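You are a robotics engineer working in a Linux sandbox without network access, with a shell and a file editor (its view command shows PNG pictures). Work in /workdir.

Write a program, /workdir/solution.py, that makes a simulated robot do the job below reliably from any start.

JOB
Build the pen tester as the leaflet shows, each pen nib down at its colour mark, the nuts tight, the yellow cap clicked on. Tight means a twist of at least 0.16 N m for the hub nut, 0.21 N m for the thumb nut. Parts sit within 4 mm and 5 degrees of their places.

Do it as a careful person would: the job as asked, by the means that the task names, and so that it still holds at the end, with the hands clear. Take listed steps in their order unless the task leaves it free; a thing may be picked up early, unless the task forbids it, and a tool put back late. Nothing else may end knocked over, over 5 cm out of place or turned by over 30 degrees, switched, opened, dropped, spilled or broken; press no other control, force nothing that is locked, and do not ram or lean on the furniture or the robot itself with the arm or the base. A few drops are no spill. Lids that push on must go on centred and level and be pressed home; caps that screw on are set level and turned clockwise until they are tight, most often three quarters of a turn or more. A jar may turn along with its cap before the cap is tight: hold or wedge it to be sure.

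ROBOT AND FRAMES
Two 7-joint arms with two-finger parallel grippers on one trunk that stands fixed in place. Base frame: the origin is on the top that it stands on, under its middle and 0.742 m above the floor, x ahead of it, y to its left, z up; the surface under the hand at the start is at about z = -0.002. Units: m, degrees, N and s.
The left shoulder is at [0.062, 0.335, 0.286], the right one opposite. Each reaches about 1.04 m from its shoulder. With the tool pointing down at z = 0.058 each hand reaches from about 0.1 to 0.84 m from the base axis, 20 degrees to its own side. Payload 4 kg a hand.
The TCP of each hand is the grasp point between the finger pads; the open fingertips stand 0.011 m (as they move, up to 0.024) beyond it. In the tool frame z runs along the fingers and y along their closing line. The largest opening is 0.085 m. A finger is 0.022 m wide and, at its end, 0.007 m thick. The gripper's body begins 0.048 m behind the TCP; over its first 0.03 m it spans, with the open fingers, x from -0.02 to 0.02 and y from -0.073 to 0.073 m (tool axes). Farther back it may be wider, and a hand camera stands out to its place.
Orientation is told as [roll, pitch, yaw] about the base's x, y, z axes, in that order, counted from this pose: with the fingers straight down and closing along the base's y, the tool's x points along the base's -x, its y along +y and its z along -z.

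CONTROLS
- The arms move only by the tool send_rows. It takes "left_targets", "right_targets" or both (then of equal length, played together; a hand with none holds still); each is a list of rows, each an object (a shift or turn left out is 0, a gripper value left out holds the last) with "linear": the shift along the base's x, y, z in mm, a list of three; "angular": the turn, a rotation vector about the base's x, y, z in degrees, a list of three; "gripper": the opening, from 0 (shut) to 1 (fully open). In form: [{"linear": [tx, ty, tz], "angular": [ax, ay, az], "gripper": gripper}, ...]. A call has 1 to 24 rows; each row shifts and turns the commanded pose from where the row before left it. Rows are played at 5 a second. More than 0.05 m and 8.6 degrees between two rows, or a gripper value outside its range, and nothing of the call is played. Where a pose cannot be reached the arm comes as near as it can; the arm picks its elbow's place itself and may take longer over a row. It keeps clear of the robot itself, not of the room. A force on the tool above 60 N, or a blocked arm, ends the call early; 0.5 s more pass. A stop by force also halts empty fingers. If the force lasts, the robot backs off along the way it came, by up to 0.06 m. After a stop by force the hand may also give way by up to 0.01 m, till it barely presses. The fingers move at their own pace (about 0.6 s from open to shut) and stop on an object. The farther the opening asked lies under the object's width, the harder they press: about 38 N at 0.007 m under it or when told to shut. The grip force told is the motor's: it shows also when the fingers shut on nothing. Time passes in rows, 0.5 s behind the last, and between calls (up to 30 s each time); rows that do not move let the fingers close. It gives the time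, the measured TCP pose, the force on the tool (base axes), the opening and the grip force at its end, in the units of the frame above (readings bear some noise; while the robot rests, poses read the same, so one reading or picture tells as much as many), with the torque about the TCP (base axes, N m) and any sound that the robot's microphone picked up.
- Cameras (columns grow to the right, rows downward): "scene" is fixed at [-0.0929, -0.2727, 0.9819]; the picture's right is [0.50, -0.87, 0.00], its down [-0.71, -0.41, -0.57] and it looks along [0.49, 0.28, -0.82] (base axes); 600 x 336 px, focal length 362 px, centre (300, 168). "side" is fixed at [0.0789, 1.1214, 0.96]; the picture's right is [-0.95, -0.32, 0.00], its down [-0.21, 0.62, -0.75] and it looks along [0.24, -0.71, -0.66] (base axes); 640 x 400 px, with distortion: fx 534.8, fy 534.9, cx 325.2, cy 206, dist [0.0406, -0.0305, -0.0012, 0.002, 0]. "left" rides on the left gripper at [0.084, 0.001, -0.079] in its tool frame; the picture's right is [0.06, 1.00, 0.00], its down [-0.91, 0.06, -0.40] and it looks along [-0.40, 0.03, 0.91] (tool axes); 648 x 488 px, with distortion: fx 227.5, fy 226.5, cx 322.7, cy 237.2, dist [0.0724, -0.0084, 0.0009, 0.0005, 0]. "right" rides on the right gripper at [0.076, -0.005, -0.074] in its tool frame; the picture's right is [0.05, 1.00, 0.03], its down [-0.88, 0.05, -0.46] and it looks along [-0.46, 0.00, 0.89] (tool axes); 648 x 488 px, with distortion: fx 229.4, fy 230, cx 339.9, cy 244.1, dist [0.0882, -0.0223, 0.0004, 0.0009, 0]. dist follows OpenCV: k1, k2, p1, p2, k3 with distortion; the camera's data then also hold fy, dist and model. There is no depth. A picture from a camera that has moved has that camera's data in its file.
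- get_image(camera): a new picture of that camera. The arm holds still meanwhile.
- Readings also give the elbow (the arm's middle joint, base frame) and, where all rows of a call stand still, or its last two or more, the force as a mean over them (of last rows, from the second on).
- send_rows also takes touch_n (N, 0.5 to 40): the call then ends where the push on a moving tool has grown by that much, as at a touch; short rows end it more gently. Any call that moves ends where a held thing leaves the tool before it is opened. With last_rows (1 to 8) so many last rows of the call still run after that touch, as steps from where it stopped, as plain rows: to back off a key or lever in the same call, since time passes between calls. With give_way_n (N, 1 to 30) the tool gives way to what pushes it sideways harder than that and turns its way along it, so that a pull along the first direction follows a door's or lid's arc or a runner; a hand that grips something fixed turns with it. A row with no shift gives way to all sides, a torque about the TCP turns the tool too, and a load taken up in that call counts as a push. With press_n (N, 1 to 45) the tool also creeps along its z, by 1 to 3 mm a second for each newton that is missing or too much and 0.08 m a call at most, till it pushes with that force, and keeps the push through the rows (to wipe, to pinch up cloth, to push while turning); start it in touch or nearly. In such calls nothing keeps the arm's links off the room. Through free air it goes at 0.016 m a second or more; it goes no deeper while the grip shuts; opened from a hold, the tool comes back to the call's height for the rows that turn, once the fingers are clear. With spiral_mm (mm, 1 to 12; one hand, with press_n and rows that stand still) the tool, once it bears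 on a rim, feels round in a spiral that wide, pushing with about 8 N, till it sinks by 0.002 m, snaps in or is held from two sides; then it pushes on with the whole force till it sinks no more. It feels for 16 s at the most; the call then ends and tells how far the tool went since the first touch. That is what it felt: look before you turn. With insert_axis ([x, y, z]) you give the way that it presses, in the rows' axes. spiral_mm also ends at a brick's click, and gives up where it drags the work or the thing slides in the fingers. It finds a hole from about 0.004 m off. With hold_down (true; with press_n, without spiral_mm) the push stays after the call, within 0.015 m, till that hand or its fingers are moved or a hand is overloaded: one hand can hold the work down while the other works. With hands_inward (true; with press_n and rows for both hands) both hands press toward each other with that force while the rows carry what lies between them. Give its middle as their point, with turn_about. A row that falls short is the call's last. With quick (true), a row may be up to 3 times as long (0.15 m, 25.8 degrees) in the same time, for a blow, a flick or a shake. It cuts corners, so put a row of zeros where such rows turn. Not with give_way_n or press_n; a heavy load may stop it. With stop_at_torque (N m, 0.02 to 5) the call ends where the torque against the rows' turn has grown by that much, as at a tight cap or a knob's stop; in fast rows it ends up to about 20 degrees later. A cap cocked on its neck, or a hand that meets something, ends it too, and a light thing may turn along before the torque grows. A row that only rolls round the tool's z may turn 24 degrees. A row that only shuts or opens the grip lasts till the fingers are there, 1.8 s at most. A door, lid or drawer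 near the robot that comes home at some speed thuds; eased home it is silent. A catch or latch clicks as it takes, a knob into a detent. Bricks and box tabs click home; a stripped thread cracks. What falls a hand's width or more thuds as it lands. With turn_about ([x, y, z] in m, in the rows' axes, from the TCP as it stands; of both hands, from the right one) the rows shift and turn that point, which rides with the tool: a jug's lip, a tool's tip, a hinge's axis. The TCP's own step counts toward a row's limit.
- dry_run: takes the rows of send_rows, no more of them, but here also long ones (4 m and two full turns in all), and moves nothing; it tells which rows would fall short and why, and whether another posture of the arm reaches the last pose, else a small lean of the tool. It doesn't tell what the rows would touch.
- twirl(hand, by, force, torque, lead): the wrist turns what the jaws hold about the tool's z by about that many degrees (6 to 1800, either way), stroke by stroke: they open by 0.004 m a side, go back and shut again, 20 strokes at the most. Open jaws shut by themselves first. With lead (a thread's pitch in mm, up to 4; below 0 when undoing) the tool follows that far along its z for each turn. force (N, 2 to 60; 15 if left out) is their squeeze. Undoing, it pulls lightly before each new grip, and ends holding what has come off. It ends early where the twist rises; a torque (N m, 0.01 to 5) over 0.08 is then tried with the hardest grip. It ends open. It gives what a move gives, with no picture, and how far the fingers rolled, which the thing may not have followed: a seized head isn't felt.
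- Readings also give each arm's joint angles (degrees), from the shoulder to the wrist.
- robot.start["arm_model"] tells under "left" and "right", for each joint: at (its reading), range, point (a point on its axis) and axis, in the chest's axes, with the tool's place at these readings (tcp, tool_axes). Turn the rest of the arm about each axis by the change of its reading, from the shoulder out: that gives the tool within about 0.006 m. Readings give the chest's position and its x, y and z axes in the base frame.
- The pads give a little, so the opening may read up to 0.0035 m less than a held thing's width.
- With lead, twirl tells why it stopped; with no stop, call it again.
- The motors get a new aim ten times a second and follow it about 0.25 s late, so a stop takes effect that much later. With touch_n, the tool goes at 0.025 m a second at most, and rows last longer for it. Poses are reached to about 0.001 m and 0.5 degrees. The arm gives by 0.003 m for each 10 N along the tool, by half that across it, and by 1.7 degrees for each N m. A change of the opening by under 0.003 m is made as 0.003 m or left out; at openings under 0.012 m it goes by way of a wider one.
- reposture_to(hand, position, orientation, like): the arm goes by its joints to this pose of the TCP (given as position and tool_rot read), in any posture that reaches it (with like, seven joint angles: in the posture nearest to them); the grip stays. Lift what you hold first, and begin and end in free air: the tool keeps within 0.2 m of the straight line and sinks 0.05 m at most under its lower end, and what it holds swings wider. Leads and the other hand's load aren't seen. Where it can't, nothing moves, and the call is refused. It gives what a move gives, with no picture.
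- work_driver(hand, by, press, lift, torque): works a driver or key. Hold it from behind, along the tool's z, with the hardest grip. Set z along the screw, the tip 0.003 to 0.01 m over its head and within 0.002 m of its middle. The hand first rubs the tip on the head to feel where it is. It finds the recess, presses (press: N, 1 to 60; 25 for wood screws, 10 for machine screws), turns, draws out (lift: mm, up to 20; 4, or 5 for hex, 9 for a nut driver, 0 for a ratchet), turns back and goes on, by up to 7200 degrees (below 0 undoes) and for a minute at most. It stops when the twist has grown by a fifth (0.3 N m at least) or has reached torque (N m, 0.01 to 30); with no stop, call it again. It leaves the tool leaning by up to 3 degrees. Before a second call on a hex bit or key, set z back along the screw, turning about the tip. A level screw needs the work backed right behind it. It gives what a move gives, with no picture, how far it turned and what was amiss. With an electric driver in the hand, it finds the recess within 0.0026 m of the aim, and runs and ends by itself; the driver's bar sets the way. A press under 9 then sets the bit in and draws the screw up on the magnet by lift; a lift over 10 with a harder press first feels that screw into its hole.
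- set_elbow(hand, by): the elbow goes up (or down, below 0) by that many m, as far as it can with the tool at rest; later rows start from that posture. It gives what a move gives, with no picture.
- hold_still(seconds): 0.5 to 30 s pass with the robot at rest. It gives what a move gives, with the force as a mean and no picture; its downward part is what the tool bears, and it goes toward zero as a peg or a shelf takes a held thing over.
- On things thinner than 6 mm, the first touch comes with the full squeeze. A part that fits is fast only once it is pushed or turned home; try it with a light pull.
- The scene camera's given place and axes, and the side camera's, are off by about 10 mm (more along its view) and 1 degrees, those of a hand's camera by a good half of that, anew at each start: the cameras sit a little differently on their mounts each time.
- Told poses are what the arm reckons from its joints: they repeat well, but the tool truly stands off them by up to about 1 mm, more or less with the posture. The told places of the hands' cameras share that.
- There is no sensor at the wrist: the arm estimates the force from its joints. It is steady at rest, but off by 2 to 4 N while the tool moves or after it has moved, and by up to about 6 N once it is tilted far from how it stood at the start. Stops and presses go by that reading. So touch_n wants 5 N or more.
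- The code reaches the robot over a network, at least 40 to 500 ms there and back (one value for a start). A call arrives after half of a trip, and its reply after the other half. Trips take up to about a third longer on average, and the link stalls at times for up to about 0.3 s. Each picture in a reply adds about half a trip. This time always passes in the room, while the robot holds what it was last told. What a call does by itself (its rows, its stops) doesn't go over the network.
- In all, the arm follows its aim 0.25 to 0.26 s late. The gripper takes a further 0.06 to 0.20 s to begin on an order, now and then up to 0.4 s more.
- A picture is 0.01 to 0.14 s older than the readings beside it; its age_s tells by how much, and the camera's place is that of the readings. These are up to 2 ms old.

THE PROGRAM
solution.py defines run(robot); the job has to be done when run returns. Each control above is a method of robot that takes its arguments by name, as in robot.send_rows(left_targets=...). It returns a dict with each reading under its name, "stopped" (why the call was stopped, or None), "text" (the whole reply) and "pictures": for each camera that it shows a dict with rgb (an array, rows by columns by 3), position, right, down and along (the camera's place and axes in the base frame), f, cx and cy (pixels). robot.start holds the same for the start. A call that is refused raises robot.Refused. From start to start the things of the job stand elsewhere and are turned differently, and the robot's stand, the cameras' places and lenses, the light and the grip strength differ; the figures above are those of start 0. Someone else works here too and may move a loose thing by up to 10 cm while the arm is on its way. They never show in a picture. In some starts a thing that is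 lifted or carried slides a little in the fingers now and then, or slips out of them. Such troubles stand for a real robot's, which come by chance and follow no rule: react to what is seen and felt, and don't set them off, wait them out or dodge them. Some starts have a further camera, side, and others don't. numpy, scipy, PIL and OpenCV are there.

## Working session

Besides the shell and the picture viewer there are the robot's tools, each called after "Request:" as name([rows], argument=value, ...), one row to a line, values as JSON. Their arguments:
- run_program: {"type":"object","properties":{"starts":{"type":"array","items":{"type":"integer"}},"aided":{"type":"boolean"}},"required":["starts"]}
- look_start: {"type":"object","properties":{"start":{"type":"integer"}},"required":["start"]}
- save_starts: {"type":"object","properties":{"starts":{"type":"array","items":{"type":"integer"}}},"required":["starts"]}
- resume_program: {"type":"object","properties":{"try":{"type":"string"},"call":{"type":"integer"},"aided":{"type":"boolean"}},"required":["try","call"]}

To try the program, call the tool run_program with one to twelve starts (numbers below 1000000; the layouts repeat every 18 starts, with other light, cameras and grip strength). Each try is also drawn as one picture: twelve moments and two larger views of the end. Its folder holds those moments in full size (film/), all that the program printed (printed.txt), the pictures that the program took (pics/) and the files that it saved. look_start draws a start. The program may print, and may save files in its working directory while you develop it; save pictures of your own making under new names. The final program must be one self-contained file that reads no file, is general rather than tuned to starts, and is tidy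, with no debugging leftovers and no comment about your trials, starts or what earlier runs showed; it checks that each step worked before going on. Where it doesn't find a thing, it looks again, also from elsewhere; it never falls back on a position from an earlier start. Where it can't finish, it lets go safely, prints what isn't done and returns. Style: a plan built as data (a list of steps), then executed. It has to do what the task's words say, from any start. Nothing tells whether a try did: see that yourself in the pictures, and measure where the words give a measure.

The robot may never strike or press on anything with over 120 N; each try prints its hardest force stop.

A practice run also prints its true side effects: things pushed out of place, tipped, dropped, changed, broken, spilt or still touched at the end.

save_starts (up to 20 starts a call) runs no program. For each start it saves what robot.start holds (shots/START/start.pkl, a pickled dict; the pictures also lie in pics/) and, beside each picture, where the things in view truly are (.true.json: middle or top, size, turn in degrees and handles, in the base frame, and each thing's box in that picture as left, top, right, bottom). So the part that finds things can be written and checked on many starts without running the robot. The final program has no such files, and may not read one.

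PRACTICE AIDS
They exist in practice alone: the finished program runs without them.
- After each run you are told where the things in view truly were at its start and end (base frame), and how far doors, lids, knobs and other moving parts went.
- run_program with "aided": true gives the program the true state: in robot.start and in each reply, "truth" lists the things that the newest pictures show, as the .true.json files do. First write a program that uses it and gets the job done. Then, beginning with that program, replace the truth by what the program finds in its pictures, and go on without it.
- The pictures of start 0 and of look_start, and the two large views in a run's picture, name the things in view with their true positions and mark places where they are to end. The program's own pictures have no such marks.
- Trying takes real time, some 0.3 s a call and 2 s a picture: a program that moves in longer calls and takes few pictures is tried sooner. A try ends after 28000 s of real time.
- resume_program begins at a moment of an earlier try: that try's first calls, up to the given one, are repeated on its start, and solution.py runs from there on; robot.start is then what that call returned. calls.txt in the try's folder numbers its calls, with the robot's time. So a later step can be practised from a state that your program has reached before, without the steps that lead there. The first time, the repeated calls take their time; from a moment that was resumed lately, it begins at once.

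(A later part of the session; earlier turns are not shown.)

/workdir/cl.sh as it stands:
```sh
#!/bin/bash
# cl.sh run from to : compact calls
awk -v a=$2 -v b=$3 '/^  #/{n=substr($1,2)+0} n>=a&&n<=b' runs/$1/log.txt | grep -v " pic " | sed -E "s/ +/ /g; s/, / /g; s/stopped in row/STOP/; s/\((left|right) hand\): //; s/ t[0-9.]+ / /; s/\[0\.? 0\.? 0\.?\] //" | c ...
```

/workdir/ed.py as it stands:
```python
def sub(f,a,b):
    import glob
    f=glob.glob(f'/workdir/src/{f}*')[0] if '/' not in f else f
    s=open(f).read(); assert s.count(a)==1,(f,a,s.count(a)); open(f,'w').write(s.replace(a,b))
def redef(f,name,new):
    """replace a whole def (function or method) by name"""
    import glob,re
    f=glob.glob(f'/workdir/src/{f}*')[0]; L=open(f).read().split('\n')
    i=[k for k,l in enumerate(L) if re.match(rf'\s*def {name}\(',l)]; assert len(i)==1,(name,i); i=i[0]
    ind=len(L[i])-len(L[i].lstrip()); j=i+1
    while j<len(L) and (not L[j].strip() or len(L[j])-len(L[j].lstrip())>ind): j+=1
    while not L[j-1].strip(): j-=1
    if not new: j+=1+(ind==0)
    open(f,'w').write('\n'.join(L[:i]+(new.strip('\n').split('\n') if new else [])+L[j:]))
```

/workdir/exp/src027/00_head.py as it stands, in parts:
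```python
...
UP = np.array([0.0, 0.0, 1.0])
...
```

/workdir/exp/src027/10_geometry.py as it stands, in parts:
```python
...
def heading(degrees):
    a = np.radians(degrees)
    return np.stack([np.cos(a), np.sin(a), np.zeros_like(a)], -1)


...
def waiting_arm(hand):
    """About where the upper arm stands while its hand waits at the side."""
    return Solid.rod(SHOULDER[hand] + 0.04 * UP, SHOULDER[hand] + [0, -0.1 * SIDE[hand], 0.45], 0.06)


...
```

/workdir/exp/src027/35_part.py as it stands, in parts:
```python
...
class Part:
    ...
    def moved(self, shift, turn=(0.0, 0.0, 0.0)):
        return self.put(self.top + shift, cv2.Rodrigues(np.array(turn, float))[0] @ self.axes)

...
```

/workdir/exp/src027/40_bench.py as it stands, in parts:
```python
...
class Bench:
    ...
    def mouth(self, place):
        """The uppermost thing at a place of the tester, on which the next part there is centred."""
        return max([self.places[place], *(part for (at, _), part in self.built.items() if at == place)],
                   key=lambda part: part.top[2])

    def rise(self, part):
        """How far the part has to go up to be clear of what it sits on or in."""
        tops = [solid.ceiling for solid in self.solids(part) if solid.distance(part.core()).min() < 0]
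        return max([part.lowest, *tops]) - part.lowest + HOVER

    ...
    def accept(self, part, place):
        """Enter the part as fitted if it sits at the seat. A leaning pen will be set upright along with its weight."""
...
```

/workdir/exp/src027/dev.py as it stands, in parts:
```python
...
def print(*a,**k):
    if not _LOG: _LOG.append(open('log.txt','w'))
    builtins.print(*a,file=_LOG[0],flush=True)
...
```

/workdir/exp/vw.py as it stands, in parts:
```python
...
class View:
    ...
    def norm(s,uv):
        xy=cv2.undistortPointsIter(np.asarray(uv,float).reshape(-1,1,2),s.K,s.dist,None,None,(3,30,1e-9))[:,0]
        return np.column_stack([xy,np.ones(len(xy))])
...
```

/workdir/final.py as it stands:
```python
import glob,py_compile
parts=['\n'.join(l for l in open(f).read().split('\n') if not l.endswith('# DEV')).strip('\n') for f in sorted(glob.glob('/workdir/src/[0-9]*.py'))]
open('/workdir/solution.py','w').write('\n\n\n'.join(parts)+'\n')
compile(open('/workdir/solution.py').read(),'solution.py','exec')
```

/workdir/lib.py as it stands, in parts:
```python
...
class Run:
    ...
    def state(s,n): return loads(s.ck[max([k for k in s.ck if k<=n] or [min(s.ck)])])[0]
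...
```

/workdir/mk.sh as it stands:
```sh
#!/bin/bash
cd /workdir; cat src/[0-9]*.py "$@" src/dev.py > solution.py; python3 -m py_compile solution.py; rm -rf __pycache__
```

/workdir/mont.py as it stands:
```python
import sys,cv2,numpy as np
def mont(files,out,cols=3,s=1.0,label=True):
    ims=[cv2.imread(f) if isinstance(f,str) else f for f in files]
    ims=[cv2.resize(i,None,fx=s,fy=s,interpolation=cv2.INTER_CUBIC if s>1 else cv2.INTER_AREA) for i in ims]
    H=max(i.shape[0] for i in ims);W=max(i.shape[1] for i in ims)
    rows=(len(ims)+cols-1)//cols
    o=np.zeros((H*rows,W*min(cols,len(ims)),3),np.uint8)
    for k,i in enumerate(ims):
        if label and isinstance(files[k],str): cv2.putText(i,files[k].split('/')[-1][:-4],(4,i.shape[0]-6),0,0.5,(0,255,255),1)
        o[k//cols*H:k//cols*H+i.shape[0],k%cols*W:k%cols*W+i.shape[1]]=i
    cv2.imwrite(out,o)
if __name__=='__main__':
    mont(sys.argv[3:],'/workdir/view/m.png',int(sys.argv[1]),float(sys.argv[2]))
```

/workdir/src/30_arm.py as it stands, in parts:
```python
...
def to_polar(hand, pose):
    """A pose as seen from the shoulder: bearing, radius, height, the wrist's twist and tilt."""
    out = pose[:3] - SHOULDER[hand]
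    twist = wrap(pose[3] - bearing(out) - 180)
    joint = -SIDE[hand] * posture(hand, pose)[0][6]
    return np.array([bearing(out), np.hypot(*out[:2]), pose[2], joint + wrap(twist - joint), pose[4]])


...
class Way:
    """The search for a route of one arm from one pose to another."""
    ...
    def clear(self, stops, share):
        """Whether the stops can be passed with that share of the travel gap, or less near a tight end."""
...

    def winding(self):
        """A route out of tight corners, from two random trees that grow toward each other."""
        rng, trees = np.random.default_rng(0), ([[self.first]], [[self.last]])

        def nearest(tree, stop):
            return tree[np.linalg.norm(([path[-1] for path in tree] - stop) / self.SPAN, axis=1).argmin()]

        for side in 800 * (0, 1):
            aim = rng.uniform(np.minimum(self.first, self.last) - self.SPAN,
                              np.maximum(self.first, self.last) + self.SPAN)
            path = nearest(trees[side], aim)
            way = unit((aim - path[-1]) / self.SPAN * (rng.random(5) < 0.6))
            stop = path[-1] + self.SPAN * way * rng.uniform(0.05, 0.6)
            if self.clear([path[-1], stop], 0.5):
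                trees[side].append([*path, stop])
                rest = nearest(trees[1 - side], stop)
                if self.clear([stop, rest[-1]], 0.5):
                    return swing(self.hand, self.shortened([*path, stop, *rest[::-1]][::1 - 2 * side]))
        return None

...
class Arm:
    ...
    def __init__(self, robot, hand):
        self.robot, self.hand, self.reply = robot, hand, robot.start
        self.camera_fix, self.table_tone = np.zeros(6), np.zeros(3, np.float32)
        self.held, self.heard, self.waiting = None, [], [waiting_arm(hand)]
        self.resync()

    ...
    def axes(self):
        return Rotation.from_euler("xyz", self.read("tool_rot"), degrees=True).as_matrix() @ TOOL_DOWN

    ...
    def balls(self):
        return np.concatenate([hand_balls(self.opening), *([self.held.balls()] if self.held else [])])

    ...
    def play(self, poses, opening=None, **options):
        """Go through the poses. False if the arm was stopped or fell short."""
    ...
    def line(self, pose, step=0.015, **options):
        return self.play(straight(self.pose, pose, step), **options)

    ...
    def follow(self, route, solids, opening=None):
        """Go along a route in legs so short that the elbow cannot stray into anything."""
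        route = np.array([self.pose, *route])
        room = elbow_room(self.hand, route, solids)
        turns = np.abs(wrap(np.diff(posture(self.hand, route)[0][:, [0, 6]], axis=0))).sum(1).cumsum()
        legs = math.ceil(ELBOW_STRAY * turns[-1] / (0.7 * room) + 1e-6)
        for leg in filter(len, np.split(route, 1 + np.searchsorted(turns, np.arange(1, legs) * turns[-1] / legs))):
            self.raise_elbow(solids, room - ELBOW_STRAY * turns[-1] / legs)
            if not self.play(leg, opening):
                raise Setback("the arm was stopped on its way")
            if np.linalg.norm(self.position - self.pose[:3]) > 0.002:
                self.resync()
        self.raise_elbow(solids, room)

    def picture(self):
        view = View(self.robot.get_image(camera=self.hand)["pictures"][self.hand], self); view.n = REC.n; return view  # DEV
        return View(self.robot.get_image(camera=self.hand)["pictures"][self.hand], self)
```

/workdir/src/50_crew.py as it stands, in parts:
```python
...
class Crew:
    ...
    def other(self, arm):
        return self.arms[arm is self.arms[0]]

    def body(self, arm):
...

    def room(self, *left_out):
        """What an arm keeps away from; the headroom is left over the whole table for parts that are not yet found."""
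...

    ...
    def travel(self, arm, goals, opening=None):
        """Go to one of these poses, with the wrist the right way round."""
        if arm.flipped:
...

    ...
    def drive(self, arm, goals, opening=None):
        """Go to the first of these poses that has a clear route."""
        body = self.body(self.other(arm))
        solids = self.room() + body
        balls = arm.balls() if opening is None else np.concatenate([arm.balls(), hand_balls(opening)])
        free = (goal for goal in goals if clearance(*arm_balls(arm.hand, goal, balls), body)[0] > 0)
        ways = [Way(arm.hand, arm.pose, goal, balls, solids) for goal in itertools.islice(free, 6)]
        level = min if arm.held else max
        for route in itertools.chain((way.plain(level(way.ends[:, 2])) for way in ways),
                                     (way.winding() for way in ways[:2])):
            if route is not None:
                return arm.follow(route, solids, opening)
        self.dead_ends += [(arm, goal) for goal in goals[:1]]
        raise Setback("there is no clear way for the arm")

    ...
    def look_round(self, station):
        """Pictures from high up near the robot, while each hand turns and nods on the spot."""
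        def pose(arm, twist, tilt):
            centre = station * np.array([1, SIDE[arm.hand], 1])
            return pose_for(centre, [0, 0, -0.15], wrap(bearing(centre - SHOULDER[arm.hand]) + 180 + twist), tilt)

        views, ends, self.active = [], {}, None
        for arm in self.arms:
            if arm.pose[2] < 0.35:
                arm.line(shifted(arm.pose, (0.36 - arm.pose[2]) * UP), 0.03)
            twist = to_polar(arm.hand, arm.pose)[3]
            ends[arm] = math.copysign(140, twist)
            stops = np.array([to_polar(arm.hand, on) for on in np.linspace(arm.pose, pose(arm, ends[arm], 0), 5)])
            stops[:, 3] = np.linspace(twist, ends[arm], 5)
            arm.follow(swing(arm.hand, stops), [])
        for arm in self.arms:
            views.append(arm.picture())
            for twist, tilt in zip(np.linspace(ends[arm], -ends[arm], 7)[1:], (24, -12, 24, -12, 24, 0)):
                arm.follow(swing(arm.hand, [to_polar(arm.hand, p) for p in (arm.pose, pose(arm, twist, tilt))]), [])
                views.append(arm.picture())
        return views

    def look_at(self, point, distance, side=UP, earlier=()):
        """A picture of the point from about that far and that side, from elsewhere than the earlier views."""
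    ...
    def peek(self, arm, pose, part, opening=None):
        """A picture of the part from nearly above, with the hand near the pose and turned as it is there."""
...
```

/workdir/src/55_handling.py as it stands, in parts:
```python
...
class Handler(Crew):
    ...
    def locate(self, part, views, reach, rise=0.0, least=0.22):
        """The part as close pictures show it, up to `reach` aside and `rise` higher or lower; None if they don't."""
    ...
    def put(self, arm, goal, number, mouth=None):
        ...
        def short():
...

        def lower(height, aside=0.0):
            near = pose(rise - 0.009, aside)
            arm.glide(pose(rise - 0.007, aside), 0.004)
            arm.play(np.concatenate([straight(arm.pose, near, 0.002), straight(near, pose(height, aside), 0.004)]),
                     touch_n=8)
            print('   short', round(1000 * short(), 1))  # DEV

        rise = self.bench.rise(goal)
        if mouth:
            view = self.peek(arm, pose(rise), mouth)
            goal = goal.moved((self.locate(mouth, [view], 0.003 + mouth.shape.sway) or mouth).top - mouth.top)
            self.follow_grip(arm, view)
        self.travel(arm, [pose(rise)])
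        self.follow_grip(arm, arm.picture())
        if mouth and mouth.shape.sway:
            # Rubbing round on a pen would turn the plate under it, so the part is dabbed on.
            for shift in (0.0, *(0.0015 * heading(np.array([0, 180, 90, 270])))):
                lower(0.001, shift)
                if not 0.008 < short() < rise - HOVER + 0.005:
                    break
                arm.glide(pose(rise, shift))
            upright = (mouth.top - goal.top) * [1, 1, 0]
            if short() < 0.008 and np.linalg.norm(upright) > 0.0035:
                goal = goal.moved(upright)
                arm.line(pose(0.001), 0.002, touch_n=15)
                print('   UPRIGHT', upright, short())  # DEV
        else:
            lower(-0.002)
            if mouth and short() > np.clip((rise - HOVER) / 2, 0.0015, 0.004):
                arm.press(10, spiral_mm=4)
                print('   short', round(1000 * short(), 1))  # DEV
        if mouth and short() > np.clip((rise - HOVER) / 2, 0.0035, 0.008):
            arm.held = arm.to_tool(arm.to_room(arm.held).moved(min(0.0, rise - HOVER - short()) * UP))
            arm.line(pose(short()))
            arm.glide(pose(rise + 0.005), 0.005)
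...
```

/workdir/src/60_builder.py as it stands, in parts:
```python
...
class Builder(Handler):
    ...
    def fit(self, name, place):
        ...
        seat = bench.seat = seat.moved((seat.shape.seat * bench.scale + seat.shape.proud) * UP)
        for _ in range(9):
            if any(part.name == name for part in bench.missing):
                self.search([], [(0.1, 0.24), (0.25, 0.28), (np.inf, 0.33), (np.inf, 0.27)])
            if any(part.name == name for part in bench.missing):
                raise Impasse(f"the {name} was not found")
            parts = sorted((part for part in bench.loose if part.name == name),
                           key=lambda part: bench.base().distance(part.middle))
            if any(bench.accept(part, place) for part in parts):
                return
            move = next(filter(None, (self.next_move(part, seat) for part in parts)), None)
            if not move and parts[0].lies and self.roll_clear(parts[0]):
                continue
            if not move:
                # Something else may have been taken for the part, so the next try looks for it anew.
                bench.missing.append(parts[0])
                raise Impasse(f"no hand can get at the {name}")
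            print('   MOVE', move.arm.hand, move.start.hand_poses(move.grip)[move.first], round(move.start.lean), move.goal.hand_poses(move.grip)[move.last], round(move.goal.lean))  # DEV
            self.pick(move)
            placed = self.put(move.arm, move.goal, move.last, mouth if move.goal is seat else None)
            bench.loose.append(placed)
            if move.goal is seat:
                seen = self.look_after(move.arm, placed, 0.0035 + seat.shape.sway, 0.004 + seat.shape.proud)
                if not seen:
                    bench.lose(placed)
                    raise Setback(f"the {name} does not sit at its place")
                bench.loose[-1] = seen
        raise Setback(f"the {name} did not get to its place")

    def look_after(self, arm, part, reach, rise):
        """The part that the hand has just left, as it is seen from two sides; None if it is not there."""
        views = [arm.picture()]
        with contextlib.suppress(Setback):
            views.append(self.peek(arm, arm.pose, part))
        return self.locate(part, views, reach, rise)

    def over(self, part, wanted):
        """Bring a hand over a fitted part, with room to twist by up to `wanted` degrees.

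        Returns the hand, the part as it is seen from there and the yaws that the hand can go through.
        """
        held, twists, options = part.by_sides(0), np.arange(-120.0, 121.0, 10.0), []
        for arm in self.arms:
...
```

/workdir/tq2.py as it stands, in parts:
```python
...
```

```bash
cd /workdir && cat > tmp.py <<'E'
from ed import *
sub('30','''    def winding(self):
        """A route out of tight corners, from two random trees that grow toward each other."""
        rng, trees = np.random.default_rng(0), ([[self.first]], [[self.last]])
''','''    def winding(self, trail):
        """A route out of tight corners: two random trees grow together, from the goal and from the way that led in."""
        rng, trees = np.random.default_rng(0), ([[self.first]], [[self.last]])
        for stop in (to_polar(self.hand, pose) for pose in trail[::-1]):
            if not self.clear([trees[0][-1][-1], stop], 0.5):
                break
            trees[0].append([*trees[0][-1], stop])
''')
sub('30',"        self.held, self.heard, self.waiting = None, [], [waiting_arm(hand)]\n","        self.held, self.heard, self.trail, self.waiting = None, [], [], [waiting_arm(hand)]\n")
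sub('30',"        route = np.array([self.pose, *route])\n","        route = self.trail = np.array([self.pose, *route])\n")
sub('50',"way.winding()","way.winding(arm.trail)")
sub('50','''            if arm.pose[2] < 0.35:
''','''            if self.bench:
                with contextlib.suppress(Setback):
                    self.travel(arm, [pose(arm, twist, 0) for twist in (100, -100)])
            if arm.pose[2] < 0.35:
''')
sub('60','''            if any(bench.accept(part, place) for part in parts):
''','''            parts = [part for part in parts if np.linalg.norm(part.top - seat.top) < 0.02] or parts
            if any(bench.accept(part, place) for part in parts):
''')
redef('60','look_after','''
    def look_after(self, arm, part, reach, rise):
        """The part that the hand has just left, or None if it is not there. In doubt, it is seen from the side too."""
        views = [arm.picture()]
        with contextlib.suppress(Setback):
            views.append(self.peek(arm, arm.pose, part))
        seen = self.locate(part, views, reach, rise)
        if not seen or seen.top[2] > part.top[2] + 0.0025:
            with contextlib.suppress(Setback):
                views.append(self.look_at(part.top, 0.15, UP - 2 * self.bench.axes[:, 1], views))
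                seen = self.locate(part, views, reach, rise)
        return seen
''')
sub('55','''        rise = self.bench.rise(goal)
        if mouth:
''','''        rise, middle = self.bench.rise(goal), goal.top
        if mouth:
''')
sub('55','''            upright = (mouth.top - goal.top) * [1, 1, 0]
            if short() < 0.008 and np.linalg.norm(upright) > 0.0035:
                goal = goal.moved(upright)
                arm.line(pose(0.001), 0.002, touch_n=15)
                print('   UPRIGHT', upright, short())  # DEV
''','''            if short() < 0.008:
                # A small stir draws the nib under the middle of the bush, so that the pen leans little.
                goal = goal.moved(middle - goal.top)
                stir = (0.0, *(0.0019 * heading(np.arange(0, 391, 30))), 0.0)
                arm.play(np.array([pose(0.001, shift) for shift in stir]), touch_n=15)
''')
E
python3 tmp.py; cat > t61.py <<'E'
from lib import *
R=Run('028_start1042'); S=R.state(112); idle=S.active
for a in S.arms: a.waiting=[waiting_arm(a.hand)]
# the way in, from the log
tr=[]
for n in range(108,112):
    nm,k,r=R.log[n]
    if nm!='send_rows': continue
    r0=next(l[2] for l in R.log[n-1::-1] if 'right_position' in l[2]); p=np.array(r0['right_position']); Q=Rotation.from_euler('xyz',r0['right_tool_rot'],degrees=True)
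    for row in k['right_targets']:
        p=p+np.array(row['linear'])/1000; Q=Rotation.from_rotvec(row['angular'],degrees=True)*Q; e=Q.as_euler('xyz',degrees=True); tr.append([*p,e[2],e[1]])
tr=np.array(tr)
solids=S.room()+S.body(S.other(idle))
for goal in np.array([[0.3868,0.1545,0.217,255,0],[0.2814,0.2217,0.217,45,0]]):
    w=Way(idle.hand,idle.pose,goal,idle.balls(),solids)
    for T in ([],tr):
        t=time.time(); r=w.winding(T); print(len(T),None if r is None else len(r),round(time.time()-t,1))
E
python3 t61.py; python3 final.py && ./mk.sh
```

```text
0 None 2.3
27 49 0.3
0 None 2.0
27 40 0.3
```

Request:
run_program(starts=[1026,1027,1029,1030,1031,1033,1036,1038,1060], aided=true)

```text
start 1026: the program ran to its end; ended at 1503 s after 771 calls; force stops 0; side effects: none; picture: runs/029_start1026/film.png
truly, at the start (base frame, m): drive wheel middle [0.336, -0.368, 0.011], turned -31.0 degrees; thrust bearing middle [0.119, 0.151, 0.004], turned -176.0 degrees; test plate middle [0.376, 0.463, 0.01], turned -101.0 degrees; pillar middle [0.505, 0.193, 0.034], turned -71.0 degrees; pillar middle [0.4, -0.375, 0.034], turned -108.0 degrees; pen bridge middle [0.183, -0.106, 0.004], turned 77.0 degrees; guide bush middle [0.341, -0.142, 0.014], turned -175.0 degrees; test pen middle [0.552, 0.435, 0.069], turned -104.0 degrees; pen weight middle [0.432, -0.29, 0.01], turned 49.0 degrees; guide bush middle [0.283, -0.193, 0.014], turned 103.0 degrees; test pen middle [0.539, 0.384, 0.069], turned -104.0 degrees; pen weight middle [0.272, -0.12, 0.01], turned 172.0 degrees; guide bush middle [0.691, 0.347, 0.014], turned 107.0 degrees; test pen middle [0.561, 0.487, 0.069], turned -104.0 degrees; pen weight middle [0.538, 0.219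, 0.01], turned -175.0 degrees; shaft cap middle [0.216, 0.178, 0.006], turned -28.0 degrees
truly, at the end (base frame, m): drive wheel middle [0.277, 0.088, 0.044], turned -64.0 degrees; thrust bearing middle [0.362, 0.152, 0.037], turned 150.0 degrees; test plate middle [0.362, 0.152, 0.055], turned -155.0 degrees; pillar middle [0.391, 0.269, 0.068], turned -77.0 degrees; pillar middle [0.333, 0.037, 0.068], turned -64.0 degrees; pen bridge middle [0.362, 0.153, 0.109], turned -104.0 degrees; guide bush middle [0.348, 0.098, 0.108], turned -149.0 degrees; test pen middle [0.38, 0.226, 0.115], turned -123.0 degrees; pen weight middle [0.38, 0.228, 0.179], turned 15.0 degrees; guide bush middle [0.372, 0.19, 0.108], turned 105.0 degrees; test pen middle [0.372, 0.19, 0.115], turned -161.0 degrees; pen weight middle [0.373, 0.189, 0.179], turned -134.0 degrees; guide bush middle [0.38, 0.226, 0.108], turned 122.0 degrees; test pen middle [0.348, 0.098, 0.115], turned 150.0 degrees; pen weight middle [0.346, 0.1, 0.179], turned -178.0 degrees; shaft cap middle [0.277, 0.089, 0.065], turned -41.0 degrees
#138 fit wheel at the shaft: the wheel is no longer where it was
#202 fit cap at the shaft: the cap is the other way round
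BUILT
real 1464 cpu 139

start 1027: the program ran to its end; ended at 1725 s after 846 calls; force stops 0; side effects: none; picture: runs/029_start1027/film.png
truly, at the start (base frame, m): drive wheel middle [0.363, 0.503, 0.01], turned -149.0 degrees; thrust bearing middle [0.307, 0.066, 0.003], turned -165.0 degrees; test plate middle [0.222, 0.506, 0.009], turned 26.0 degrees; pillar middle [0.238, -0.166, 0.034], turned -133.0 degrees; pillar middle [0.595, -0.049, 0.034], turned -169.0 degrees; pen bridge middle [0.125, 0.096, 0.003], turned -96.0 degrees; guide bush middle [0.194, 0.711, 0.014], turned 60.0 degrees; test pen middle [0.418, 0.582, 0.07], turned -88.0 degrees; pen weight middle [0.182, 0.289, 0.009], turned 97.0 degrees; guide bush middle [0.601, -0.116, 0.014], turned -75.0 degrees; test pen middle [0.419, 0.528, 0.07], turned -88.0 degrees; pen weight middle [0.249, 0.051, 0.009], turned -81.0 degrees; guide bush middle [0.466, -0.236, 0.014], turned 149.0 degrees; test pen middle [0.416, 0.636, 0.07], turned -88.0 degrees; pen weight middle [0.388, -0.073, 0.009], turned -83.0 degrees; shaft cap middle [0.119, -0.129, 0.005], turned 93.0 degrees
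truly, at the end (base frame, m): drive wheel middle [0.244, 0.175, 0.045], turned 143.0 degrees; thrust bearing middle [0.311, 0.261, 0.038], turned -154.0 degrees; test plate middle [0.311, 0.261, 0.055], turned -53.0 degrees; pillar middle [0.314, 0.137, 0.069], turned -106.0 degrees; pillar middle [0.308, 0.383, 0.069], turned -117.0 degrees; pen bridge middle [0.311, 0.261, 0.112], turned -88.0 degrees; guide bush middle [0.309, 0.3, 0.111], turned -76.0 degrees; test pen middle [0.308, 0.337, 0.117], turned -110.0 degrees; pen weight middle [0.307, 0.337, 0.183], turned -35.0 degrees; guide bush middle [0.312, 0.203, 0.111], turned -75.0 degrees; test pen middle [0.309, 0.3, 0.117], turned -159.0 degrees; pen weight middle [0.31, 0.203, 0.183], turned -130.0 degrees; guide bush middle [0.309, 0.337, 0.111], turned 106.0 degrees; test pen middle [0.312, 0.203, 0.117], turned -161.0 degrees; pen weight middle [0.307, 0.301, 0.183], turned -81.0 degrees; shaft cap middle [0.244, 0.174, 0.066], turned 125.0 degrees
#149 fit plate at the spindle: the plate is no longer where it was
#184 fit cap at the shaft: the cap is the other way round
#367 fit bridge at the spindle: the bridge slipped out of the fingers
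#720 fit weight at the green mark: the weight slipped out of the fingers
BUILT
real 1587 cpu 136

start 1029: the program ran to its end; ended at 1997 s after 801 calls; force stops 0; side effects: none; picture: runs/029_start1029/film.png
truly, at the start (base frame, m): drive wheel middle [0.324, 0.025, 0.01], turned -153.0 degrees; thrust bearing middle [0.39, -0.021, 0.003], turned -128.0 degrees; test plate middle [0.229, 0.521, 0.009], turned 43.0 degrees; pillar middle [0.448, 0.015, 0.037], turned 69.0 degrees; pillar middle [0.288, 0.063, 0.037], turned 157.0 degrees; pen bridge middle [0.168, 0.008, 0.003], turned -94.0 degrees; guide bush middle [0.497, 0.674, 0.015], turned -78.0 degrees; test pen middle [0.458, 0.57, 0.076], turned -92.0 degrees; pen weight middle [0.163, 0.213, 0.009], turned 79.0 degrees; guide bush middle [0.306, 0.804, 0.015], turned -106.0 degrees; test pen middle [0.455, 0.511, 0.076], turned -92.0 degrees; pen weight middle [-0.002, 0.104, 0.009], turned 150.0 degrees; guide bush middle [0.306, -0.228, 0.015], turned 48.0 degrees; test pen middle [0.46, 0.629, 0.076], turned -92.0 degrees; pen weight middle [0.055, 0.6, 0.009], turned 101.0 degrees; shaft cap middle [0.476, 0.191, 0.005], turned 130.0 degrees
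truly, at the end (base frame, m): drive wheel middle [0.248, 0.167, 0.048], turned -156.0 degrees; thrust bearing middle [0.327, 0.256, 0.041], turned -150.0 degrees; test plate middle [0.327, 0.256, 0.06], turned -20.0 degrees; pillar middle [0.322, 0.121, 0.075], turned 86.0 degrees; pillar middle [0.333, 0.39, 0.075], turned -136.0 degrees; pen bridge middle [0.327, 0.255, 0.121], turned -93.0 degrees; guide bush middle [0.325, 0.192, 0.12], turned -150.0 degrees; test pen middle [0.332, 0.339, 0.128], turned -149.0 degrees; pen weight middle [0.326, 0.193, 0.199], turned 37.0 degrees; guide bush middle [0.332, 0.339, 0.12], turned -112.0 degrees; test pen middle [0.33, 0.298, 0.128], turned -146.0 degrees; pen weight middle [0.331, 0.299, 0.199], turned 9.0 degrees; guide bush middle [0.33, 0.298, 0.12], turned 65.0 degrees; test pen middle [0.325, 0.192, 0.128], turned 144.0 degrees; pen weight middle [0.334, 0.34, 0.199], turned -130.0 degrees; shaft cap middle [0.248, 0.166, 0.072], turned 122.0 degrees
#677 fit weight at the blue mark: the weight is no longer where it was
#729 fit weight at the red mark: the weight slipped out of the fingers
#747 fit weight at the red mark: the weight slipped out of the fingers
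BUILT
real 1638 cpu 123

start 1030: the program ran to its end; ended at 1806 s after 809 calls; force stops 0; side effects: none; picture: runs/029_start1030/film.png
truly, at the start (base frame, m): drive wheel middle [0.552, 0.447, 0.009], turned 89.0 degrees; thrust bearing middle [0.558, -0.219, 0.002], turned 138.0 degrees; test plate middle [0.113, 0.174, 0.008], turned -74.0 degrees; pillar middle [0.484, -0.093, 0.033], turned 80.0 degrees; pillar middle [0.527, -0.497, 0.033], turned -168.0 degrees; pen bridge middle [0.317, -0.334, 0.002], turned -81.0 degrees; guide bush middle [0.482, -0.397, 0.013], turned 162.0 degrees; test pen middle [0.405, 0.321, 0.069], turned -79.0 degrees; pen weight middle [0.176, -0.235, 0.008], turned -138.0 degrees; guide bush middle [0.136, 0.378, 0.013], turned 45.0 degrees; test pen middle [0.415, 0.268, 0.069], turned -79.0 degrees; pen weight middle [0.659, -0.364, 0.008], turned 146.0 degrees; guide bush middle [0.543, -0.321, 0.013], turned -55.0 degrees; test pen middle [0.394, 0.373, 0.069], turned -79.0 degrees; pen weight middle [0.243, 0.27, 0.008], turned 95.0 degrees; shaft cap middle [0.45, -0.242, 0.004], turned 157.0 degrees
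truly, at the end (base frame, m): drive wheel middle [0.304, -0.11, 0.043], turned -10.0 degrees; thrust bearing middle [0.354, -0.014, 0.037], turned 138.0 degrees; test plate middle [0.354, -0.014, 0.054], turned -162.0 degrees; pillar middle [0.331, 0.105, 0.067], turned 90.0 degrees; pillar middle [0.378, -0.134, 0.067], turned -147.0 degrees; pen bridge middle [0.354, -0.014, 0.11], turned -79.0 degrees; guide bush middle [0.346, 0.024, 0.109], turned 173.0 degrees; test pen middle [0.339, 0.06, 0.115], turned -100.0 degrees; pen weight middle [0.367, -0.07, 0.181], turned -96.0 degrees; guide bush middle [0.339, 0.06, 0.109], turned 105.0 degrees; test pen middle [0.346, 0.025, 0.115], turned -149.0 degrees; pen weight middle [0.34, 0.059, 0.181], turned -172.0 degrees; guide bush middle [0.365, -0.071, 0.109], turned 6.0 degrees; test pen middle [0.366, -0.071, 0.115], turned 161.0 degrees; pen weight middle [0.345, 0.027, 0.18], turned 47.0 degrees; shaft cap middle [0.304, -0.11, 0.065], turned -160.0 degrees
#145 fit plate at the spindle: the plate is no longer where it was
#174 fit cap at the shaft: the cap is the other way round
BUILT
real 1627 cpu 101

start 1031: the program ran to its end; ended at 1787 s after 883 calls; force stops 0; side effects: none; picture: runs/029_start1031/film.png
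truly, at the start (base frame, m): drive wheel middle [0.045, -0.098, 0.013], turned 20.0 degrees; thrust bearing middle [0.362, -0.127, 0.006], turned 1.0 degrees; test plate middle [0.244, 0.419, 0.012], turned -53.0 degrees; pillar middle [0.465, -0.176, 0.038], turned 146.0 degrees; pillar middle [0.412, -0.333, 0.038], turned -152.0 degrees; pen bridge middle [0.197, -0.263, 0.006], turned -85.0 degrees; guide bush middle [-0.001, 0.459, 0.017], turned -16.0 degrees; test pen middle [0.393, 0.415, 0.076], turned -85.0 degrees; pen weight middle [0.222, 0.554, 0.012], turned 88.0 degrees; guide bush middle [0.448, 0.029, 0.017], turned 100.0 degrees; test pen middle [0.398, 0.358, 0.076], turned -85.0 degrees; pen weight middle [0.327, -0.235, 0.012], turned 117.0 degrees; guide bush middle [0.153, 0.146, 0.017], turned -125.0 degrees; test pen middle [0.388, 0.472, 0.076], turned -85.0 degrees; pen weight middle [0.128, 0.217, 0.012], turned -48.0 degrees; shaft cap middle [0.267, -0.217, 0.008], turned -99.0 degrees
truly, at the end (base frame, m): drive wheel middle [0.243, -0.008, 0.049], turned 6.0 degrees; thrust bearing middle [0.307, 0.088, 0.042], turned 26.0 degrees; test plate middle [0.307, 0.088, 0.061], turned -128.0 degrees; pillar middle [0.296, 0.217, 0.075], turned -180.0 degrees; pillar middle [0.318, -0.041, 0.075], turned -103.0 degrees; pen bridge middle [0.308, 0.088, 0.12], turned -85.0 degrees; guide bush middle [0.301, 0.168, 0.119], turned -19.0 degrees; test pen middle [0.301, 0.168, 0.126], turned -101.0 degrees; pen weight middle [0.302, 0.167, 0.195], turned -35.0 degrees; guide bush middle [0.313, 0.027, 0.119], turned 130.0 degrees; test pen middle [0.305, 0.129, 0.126], turned 68.0 degrees; pen weight middle [0.306, 0.129, 0.195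], turned 92.0 degrees; guide bush middle [0.304, 0.129, 0.119], turned -162.0 degrees; test pen middle [0.313, 0.027, 0.126], turned 158.0 degrees; pen weight middle [0.311, 0.028, 0.195], turned -83.0 degrees; shaft cap middle [0.243, -0.007, 0.072], turned -83.0 degrees
#315 fit pillar at the right stud: the pillar slipped out of the fingers
#359 fit bridge at the spindle: the bridge slipped out of the fingers
#693 fit blue pen at the blue mark: the pen slipped out of the fingers
#754 fit blue pen at the blue mark: the pen slipped out of the fingers
BUILT
real 1693 cpu 174

start 1033: the program ran to its end; ended at 1507 s after 734 calls; force stops 0; side effects: none; picture: runs/029_start1033/film.png
truly, at the start (base frame, m): drive wheel middle [0.468, 0.088, 0.013], turned 165.0 degrees; thrust bearing middle [0.206, -0.445, 0.005], turned -178.0 degrees; test plate middle [0.26, 0.309, 0.012], turned 93.0 degrees; pillar middle [0.516, -0.18, 0.038], turned 33.0 degrees; pillar middle [0.426, -0.202, 0.038], turned -30.0 degrees; pen bridge middle [0.095, -0.205, 0.005], turned -12.0 degrees; guide bush middle [0.461, 0.161, 0.017], turned 136.0 degrees; test pen middle [0.447, 0.354, 0.076], turned -92.0 degrees; pen weight middle [0.581, 0.382, 0.012], turned -114.0 degrees; guide bush middle [0.08, 0.509, 0.017], turned -129.0 degrees; test pen middle [0.445, 0.296, 0.076], turned -92.0 degrees; pen weight middle [0.464, -0.099, 0.012], turned 49.0 degrees; guide bush middle [0.105, 0.017, 0.017], turned -124.0 degrees; test pen middle [0.449, 0.411, 0.076], turned -92.0 degrees; pen weight middle [0.426, -0.454, 0.012], turned 159.0 degrees; shaft cap middle [0.402, -0.303, 0.007], turned 154.0 degrees
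truly, at the end (base frame, m): drive wheel middle [0.248, -0.049, 0.049], turned 103.0 degrees; thrust bearing middle [0.323, 0.039, 0.042], turned 101.0 degrees; test plate middle [0.323, 0.038, 0.061], turned 150.0 degrees; pillar middle [0.32, -0.092, 0.075], turned -29.0 degrees; pillar middle [0.327, 0.169, 0.075], turned 49.0 degrees; pen bridge middle [0.323, 0.039, 0.12], turned -92.0 degrees; guide bush middle [0.322, -0.023, 0.119], turned 84.0 degrees; test pen middle [0.326, 0.121, 0.126], turned -114.0 degrees; pen weight middle [0.326, 0.077, 0.195], turned 154.0 degrees; guide bush middle [0.326, 0.12, 0.119], turned 59.0 degrees; test pen middle [0.325, 0.08, 0.126], turned -125.0 degrees; pen weight middle [0.323, -0.025, 0.195], turned 48.0 degrees; guide bush middle [0.325, 0.08, 0.119], turned -104.0 degrees; test pen middle [0.322, -0.023, 0.126], turned 155.0 degrees; pen weight middle [0.325, 0.122, 0.195], turned -103.0 degrees; shaft cap middle [0.248, -0.049, 0.072], turned 161.0 degrees
#125 fit bearing at the spindle: the bearing is no longer where it was
#181 fit plate at the spindle: the plate is no longer where it was
BUILT
real 1380 cpu 96

start 1036: the program ran to its end; ended at 1509 s after 706 calls; force stops 0; side effects: none; picture: runs/029_start1036/film.png
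truly, at the start (base frame, m): drive wheel middle [0.184, 0.382, 0.009], turned 140.0 degrees; thrust bearing middle [0.439, -0.316, 0.002], turned 172.0 degrees; test plate middle [0.241, 0.208, 0.008], turned 117.0 degrees; pillar middle [0.398, -0.374, 0.032], turned -135.0 degrees; pillar middle [0.399, -0.281, 0.032], turned 113.0 degrees; pen bridge middle [0.134, -0.537, 0.002], turned 105.0 degrees; guide bush middle [0.259, -0.34, 0.013], turned 168.0 degrees; test pen middle [0.447, 0.225, 0.066], turned -91.0 degrees; pen weight middle [0.332, -0.444, 0.008], turned -113.0 degrees; guide bush middle [0.188, 0.004, 0.013], turned -176.0 degrees; test pen middle [0.446, 0.173, 0.066], turned -91.0 degrees; pen weight middle [0.613, 0.271, 0.008], turned -101.0 degrees; guide bush middle [0.315, 0.352, 0.013], turned -95.0 degrees; test pen middle [0.448, 0.279, 0.066], turned -91.0 degrees; pen weight middle [0.468, -0.009, 0.008], turned -117.0 degrees; shaft cap middle [0.335, -0.364, 0.004], turned -125.0 degrees
truly, at the end (base frame, m): drive wheel middle [0.259, -0.17, 0.042], turned 179.0 degrees; thrust bearing middle [0.326, -0.091, 0.035], turned -139.0 degrees; test plate middle [0.325, -0.091, 0.052], turned 45.0 degrees; pillar middle [0.324, -0.208, 0.065], turned -127.0 degrees; pillar middle [0.328, 0.026, 0.065], turned 122.0 degrees; pen bridge middle [0.326, -0.091, 0.105], turned -91.0 degrees; guide bush middle [0.327, -0.053, 0.104], turned 129.0 degrees; test pen middle [0.327, -0.017, 0.111], turned -141.0 degrees; pen weight middle [0.326, -0.052, 0.173], turned -25.0 degrees; guide bush middle [0.325, -0.146, 0.104], turned 121.0 degrees; test pen middle [0.326, -0.053, 0.111], turned -102.0 degrees; pen weight middle [0.328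, -0.016, 0.173], turned 177.0 degrees; guide bush middle [0.327, -0.017, 0.104], turned 171.0 degrees; test pen middle [0.325, -0.146, 0.111], turned -177.0 degrees; pen weight middle [0.328, -0.146, 0.173], turned -119.0 degrees; shaft cap middle [0.258, -0.17, 0.062], turned -97.0 degrees
BUILT
real 1379 cpu 83

start 1038: the program ran to its end; ended at 1854 s after 864 calls; force stops 0; side effects: none; picture: runs/029_start1038/film.png
truly, at the start (base frame, m): drive wheel middle [0.352, 0.566, 0.011], turned 179.0 degrees; thrust bearing middle [0.501, -0.13, 0.004], turned 2.0 degrees; test plate middle [0.268, 0.289, 0.01], turned 115.0 degrees; pillar middle [0.398, -0.288, 0.034], turned -111.0 degrees; pillar middle [0.501, -0.4, 0.034], turned -3.0 degrees; pen bridge middle [0.152, -0.01, 0.004], turned 96.0 degrees; guide bush middle [0.415, -0.144, 0.014], turned 3.0 degrees; test pen middle [0.398, 0.379, 0.068], turned -80.0 degrees; pen weight middle [0.156, -0.243, 0.01], turned -99.0 degrees; guide bush middle [0.472, 0.482, 0.014], turned 141.0 degrees; test pen middle [0.407, 0.328, 0.068], turned -80.0 degrees; pen weight middle [0.385, -0.393, 0.01], turned -42.0 degrees; guide bush middle [0.033, -0.249, 0.014], turned -158.0 degrees; test pen middle [0.389, 0.43, 0.068], turned -80.0 degrees; pen weight middle [0.19, 0.419, 0.01], turned 65.0 degrees; shaft cap middle [0.189, -0.317, 0.006], turned -47.0 degrees
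truly, at the end (base frame, m): drive wheel middle [0.289, -0.046, 0.044], turned 59.0 degrees; thrust bearing middle [0.34, 0.045, 0.037], turned -48.0 degrees; test plate middle [0.34, 0.045, 0.054], turned 75.0 degrees; pillar middle [0.32, 0.162, 0.067], turned -51.0 degrees; pillar middle [0.36, -0.071, 0.067], turned 39.0 degrees; pen bridge middle [0.34, 0.045, 0.108], turned -80.0 degrees; guide bush middle [0.35, -0.01, 0.107], turned 40.0 degrees; test pen middle [0.327, 0.117, 0.113], turned -132.0 degrees; pen weight middle [0.352, -0.009, 0.177], turned -72.0 degrees; guide bush middle [0.327, 0.117, 0.107], turned 83.0 degrees; test pen middle [0.334, 0.083, 0.113], turned -85.0 degrees; pen weight middle [0.326, 0.117, 0.177], turned 100.0 degrees; guide bush middle [0.333, 0.083, 0.107], turned -38.0 degrees; test pen middle [0.35, -0.01, 0.113], turned 160.0 degrees; pen weight middle [0.335, 0.082, 0.177], turned 85.0 degrees; shaft cap middle [0.289, -0.046, 0.064], turned -68.0 degrees
#218 fit hub nut at the spindle: the hub nut is no longer where it was
BUILT
real 1738 cpu 131

start 1060: the program ran to its end; ended at 1806 s after 930 calls; force stops 0; side effects: none; picture: runs/029_start1060/film.png
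truly, at the start (base frame, m): drive wheel middle [0.36, 0.43, 0.006], turned 51.0 degrees; thrust bearing middle [0.135, -0.048, -0.001], turned -10.0 degrees; test plate middle [0.504, 0.65, 0.005], turned 104.0 degrees; pillar middle [0.145, -0.266, 0.03], turned 141.0 degrees; pillar middle [0.334, 0.0, 0.03], turned 13.0 degrees; pen bridge middle [-0.034, 0.107, -0.001], turned 50.0 degrees; guide bush middle [0.073, 0.057, 0.006], turned -125.0 degrees; test pen middle [0.635, 0.296, 0.065], turned -137.0 degrees; pen weight middle [0.24, -0.041, 0.005], turned 163.0 degrees; guide bush middle [0.631, 0.419, 0.01], turned 108.0 degrees; test pen middle [0.595, 0.259, 0.065], turned -137.0 degrees; pen weight middle [0.702, 0.279, 0.005], turned 149.0 degrees; guide bush middle [0.176, -0.089, 0.01], turned -150.0 degrees; test pen middle [0.674, 0.333, 0.065], turned -137.0 degrees; pen weight middle [0.204, 0.248, 0.005], turned 55.0 degrees; hub nut middle [0.253, -0.216, 0.0], turned 146.0 degrees
truly, at the end (base frame, m): drive wheel middle [0.214, 0.155, 0.04], turned -6.0 degrees; thrust bearing middle [0.322, 0.162, 0.033], turned 13.0 degrees; test plate middle [0.322, 0.162, 0.051], turned 88.0 degrees; pillar middle [0.233, 0.078, 0.064], turned 44.0 degrees; pillar middle [0.412, 0.246, 0.064], turned 76.0 degrees; pen bridge middle [0.322, 0.162, 0.107], turned -137.0 degrees; guide bush middle [0.351, 0.188, 0.106], turned 56.0 degrees; test pen middle [0.379, 0.214, 0.113], turned 164.0 degrees; pen weight middle [0.351, 0.186, 0.178], turned -165.0 degrees; guide bush middle [0.379, 0.214, 0.106], turned 159.0 degrees; test pen middle [0.351, 0.188, 0.113], turned 174.0 degrees; pen weight middle [0.38, 0.214, 0.178], turned 71.0 degrees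; guide bush middle [0.28, 0.122, 0.106], turned -101.0 degrees; test pen middle [0.281, 0.122, 0.113], turned -141.0 degrees; pen weight middle [0.283, 0.122, 0.178], turned 48.0 degrees; shaft cap middle [0.214, 0.154, 0.062], turned 52.0 degrees
#208 fit cap at the shaft: the cap is the other way round
#272 fit hub nut at the spindle: there is no clear way for the arm
BUILT
real 1762 cpu 227
```

```bash
cd /workdir && python3 fin3.py $(ls runs | grep -E "^029") | cut -c1-150; python3 tq2.py 029 | cut -c1-200; grep -c "locate weight" runs/029*/log.txt | tr '\n' ' '; ./cl.sh 029_start1029 668 680 150 | grep -v reposture
```

```text
029 1026 base 0.7 bri -0.2,-0.3 | -0.3,-0.5 -1.8,-2.9 |  0.0, 0.4  0.8, 1.6 | -0.2,-0.6 -2.1,-1.1 max 3.4
029 1027 base 0.9 bri -0.4, 0.1 | -0.5,-0.2 -0.6,-2.2 | -0.1,-1.0 -1.2,-2.9 |  0.3,-0.1  0.3,-2.1 max 3.2
029 1029 base 0.2 bri  0.8,-0.1 |  0.3, 0.6 -0.8, 1.5 |  0.8, 1.1 -0.3, 2.1 |  0.7, 1.4 -0.4, 3.3 max 3.4
029 1030 base 0.1 bri -0.2,-0.3 |  0.2,-0.7 -0.4, 1.5 |  0.0,-0.8 -3.1,-1.2 |  0.5,-0.7  1.7, 0.1 max 3.3
029 1031 base 0.5 bri  0.0, 0.9 |  0.2, 0.6 -1.0,-1.3 |  0.2, 0.5  0.4, 2.5 |  0.4, 0.9  1.4, 1.8 max 2.5
029 1033 base 0.4 bri -0.2,-0.4 |  0.1, 0.3  2.0, 1.4 |  0.6, 0.4  3.6, 1.5 |  0.4, 0.3 -1.6,-0.7 max 3.9
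029 1036 base 0.6 bri  0.3, 0.4 | -0.1, 0.6 -0.2, 3.6 | -0.1, 0.6 -1.1,-0.4 | -0.4,-0.2 -1.4, 0.8 max 3.6
029 1038 base 0.5 bri  0.6,-0.4 |  0.4, 0.2 -0.2, 2.3 | -0.0,-0.8  1.3, 1.0 |  1.6,-1.0  1.4,-2.0 max 2.4
029 1060 base 0.8 bri  0.4,-0.3 |  0.4, 0.2 -1.8, 2.2 |  0.7, 0.6  2.1, 2.0 | -0.1, 0.8 -0.9, 1.4 max 2.9
[1.6 2.3 3.4 3.7 3.9]
029_start1026 off+0.08±0.07 T0.46 n3 w0.4 | off-0.06±0.10 T0.45 n9 w0.8 | off-0.10±0.09 T0.44 n9 w0.8
029_start1027 off+0.02±0.07 T0.44 n13 w1.3 | off-0.08±0.06 T0.41 n20 w1.3 | off-0.05±0.06 T0.41 n20 w1.3
029_start1029 off+0.04±0.05 T0.58 n4 w0.6 | off-0.10±0.06 T0.44 n6 w1.1 | off-0.12±0.07 T0.64 n2 w0.0
029_start1030 off-0.05±0.11 T0.42 n20 w1.2 | off-0.02±0.09 T0.33 n20 w0.8 | off+0.00±0.08 T0.34 n20 w0.8
029_start1031 off-0.04±0.06 T0.57 n5 w1.0 | off-0.05±0.07 T0.44 n4 w0.5 | off+0.03±0.07 T0.45 n3 w0.5
029_start1033 off+0.08±0.09 T0.50 n2 w0.4 | off+0.04±0.09 T0.44 n3 w0.4 | off+0.08±0.07 T0.50 n9 w0.8
029_start1036 off+0.07±0.04 T0.51 n2 w0.0 | off+0.06±0.07 T0.61 n6 w0.3 | off+0.10±0.04 T0.45 n6 w0.3
029_start1038 off+0.02±0.04 T0.33 n20 w0.7 | off-0.01±0.07 T0.28 n20 w1.2 | off+0.03±0.07 T0.35 n20 w1.2
029_start1060 off-0.07±0.09 T0.45 n2 w0.4 | off-0.04±0.07 T0.44 n2 w0.4 | off-0.03±0.07 T0.27 n20 w0.8
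runs/029_start1026/log.txt:9 runs/029_start1027/log.txt:13 runs/029_start1029/log.txt:17 runs/029_start1030/log.txt:9 runs/029_start1031/log.txt:9 runs/029_start1033/log.txt:9 runs/029_start1036/log.txt:9 runs/029_start1038/log.txt:9 runs/029_start1060/log.txt:9  #668 r 5 [ 67.5 -42.9 5. ] -> [0.3925 0.1504 0.2633] [0.0 0.1 -32.4] F[0.2 -2.5 -0.7] M0.02 w0.04 g0.0 q[59 40 8 56 -6 84 96] 
 locate weight [0.9 0. 0.3] 0.42
===== Step(action='fit' part='weight' place='blue mark') try 0 call 669
 move total 34.0
 MOVE right [ -0.0001 0.1078 0.0276 -120. -10. ] 0 [ 0.3305 0.2941 0.2178 97.5317 -10. ] 0
 #670 r 13 [-328.8 -15.9 0. ] [44.2] -> [0.0637 0.1335 0.2623] [0.3 -0.2 1.6] F[0.8 -1.9 -0.9] M0.0 w0.044 g0.0 q[89 23 -1 86 1 71 92] 
 #671 r 6 [-70.4 -37.8 0. ] [44.2] -> [-0.0067 0.0964 0.2623] [0.3 -1.9 -12.2] F[-0.4 -2.3 -1.2] M0.08 w0.044 g0.0 q[99 20 -2 91 3 70 66] 
 #672 r 4 [44.2] -> [-0.007 0.0962 0.2623] [0.4 -4.1 -43.3] F[1.1 -2.6 -0.6] M0.14 w0.044 g0.1 q[105 21 6 89 1 73 37] 
 #673 r 5 [44.2] -> [-0.0067 0.0967 0.2621] [0.4 -7.1 -81.8] F[0.5 -3.4 -1.9] M0.03 w0.044 g0.1 q[107 24 12 85 -4 79 4] 
 #674 r 10 [ 0. 0. -166.1] [44.2] -> [-0.0068 0.0965 0.0961] [0.3 -9.9 -120.3] F[0.7 -2.1 -1.3] M0.1 w0.044 g0.1 q[107 37 18 98 -19 56 -19] 
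 locate weight [ 0.9 -0.1 -0. ] 0.37
 #676 r 4 [ 10.9 17.2 -30. ] -> [0.0039 0.1132 0.0661] [0.3 -9.9 -120.3] F[0.1 -2.6 -1.8] M0.13 w0.044 g0.0 q[104 42 17 96 -20 54 -17] 
 locate weight [-0.1 -0. 0. ] -0.0
fit weight at the blue mark: the weight is no longer where it was
===== Step(action='fit' part='weight' place='blue mark') try 1 call 677
 #679 r 8 [14. -2.9 88.9] [85.0] -> [0.0182 0.1107 0.1557] [-0.1 -1.8 -89.9] F[0.0 -2.3 -1.9] M-0.04 w0.0851 g0.0 q[91 29 -6 98 4 55 -8] 
 #680 r 3 [10.3 -2.4 0. ] [85.0] -> [0.0286 0.1083 0.1558] [0.2 4.7 -67.2] F[0.6 -3.2 -1.7] M0.04 w0.0851 g0.1 q[83 26 -14 105 6 45 13] 
```

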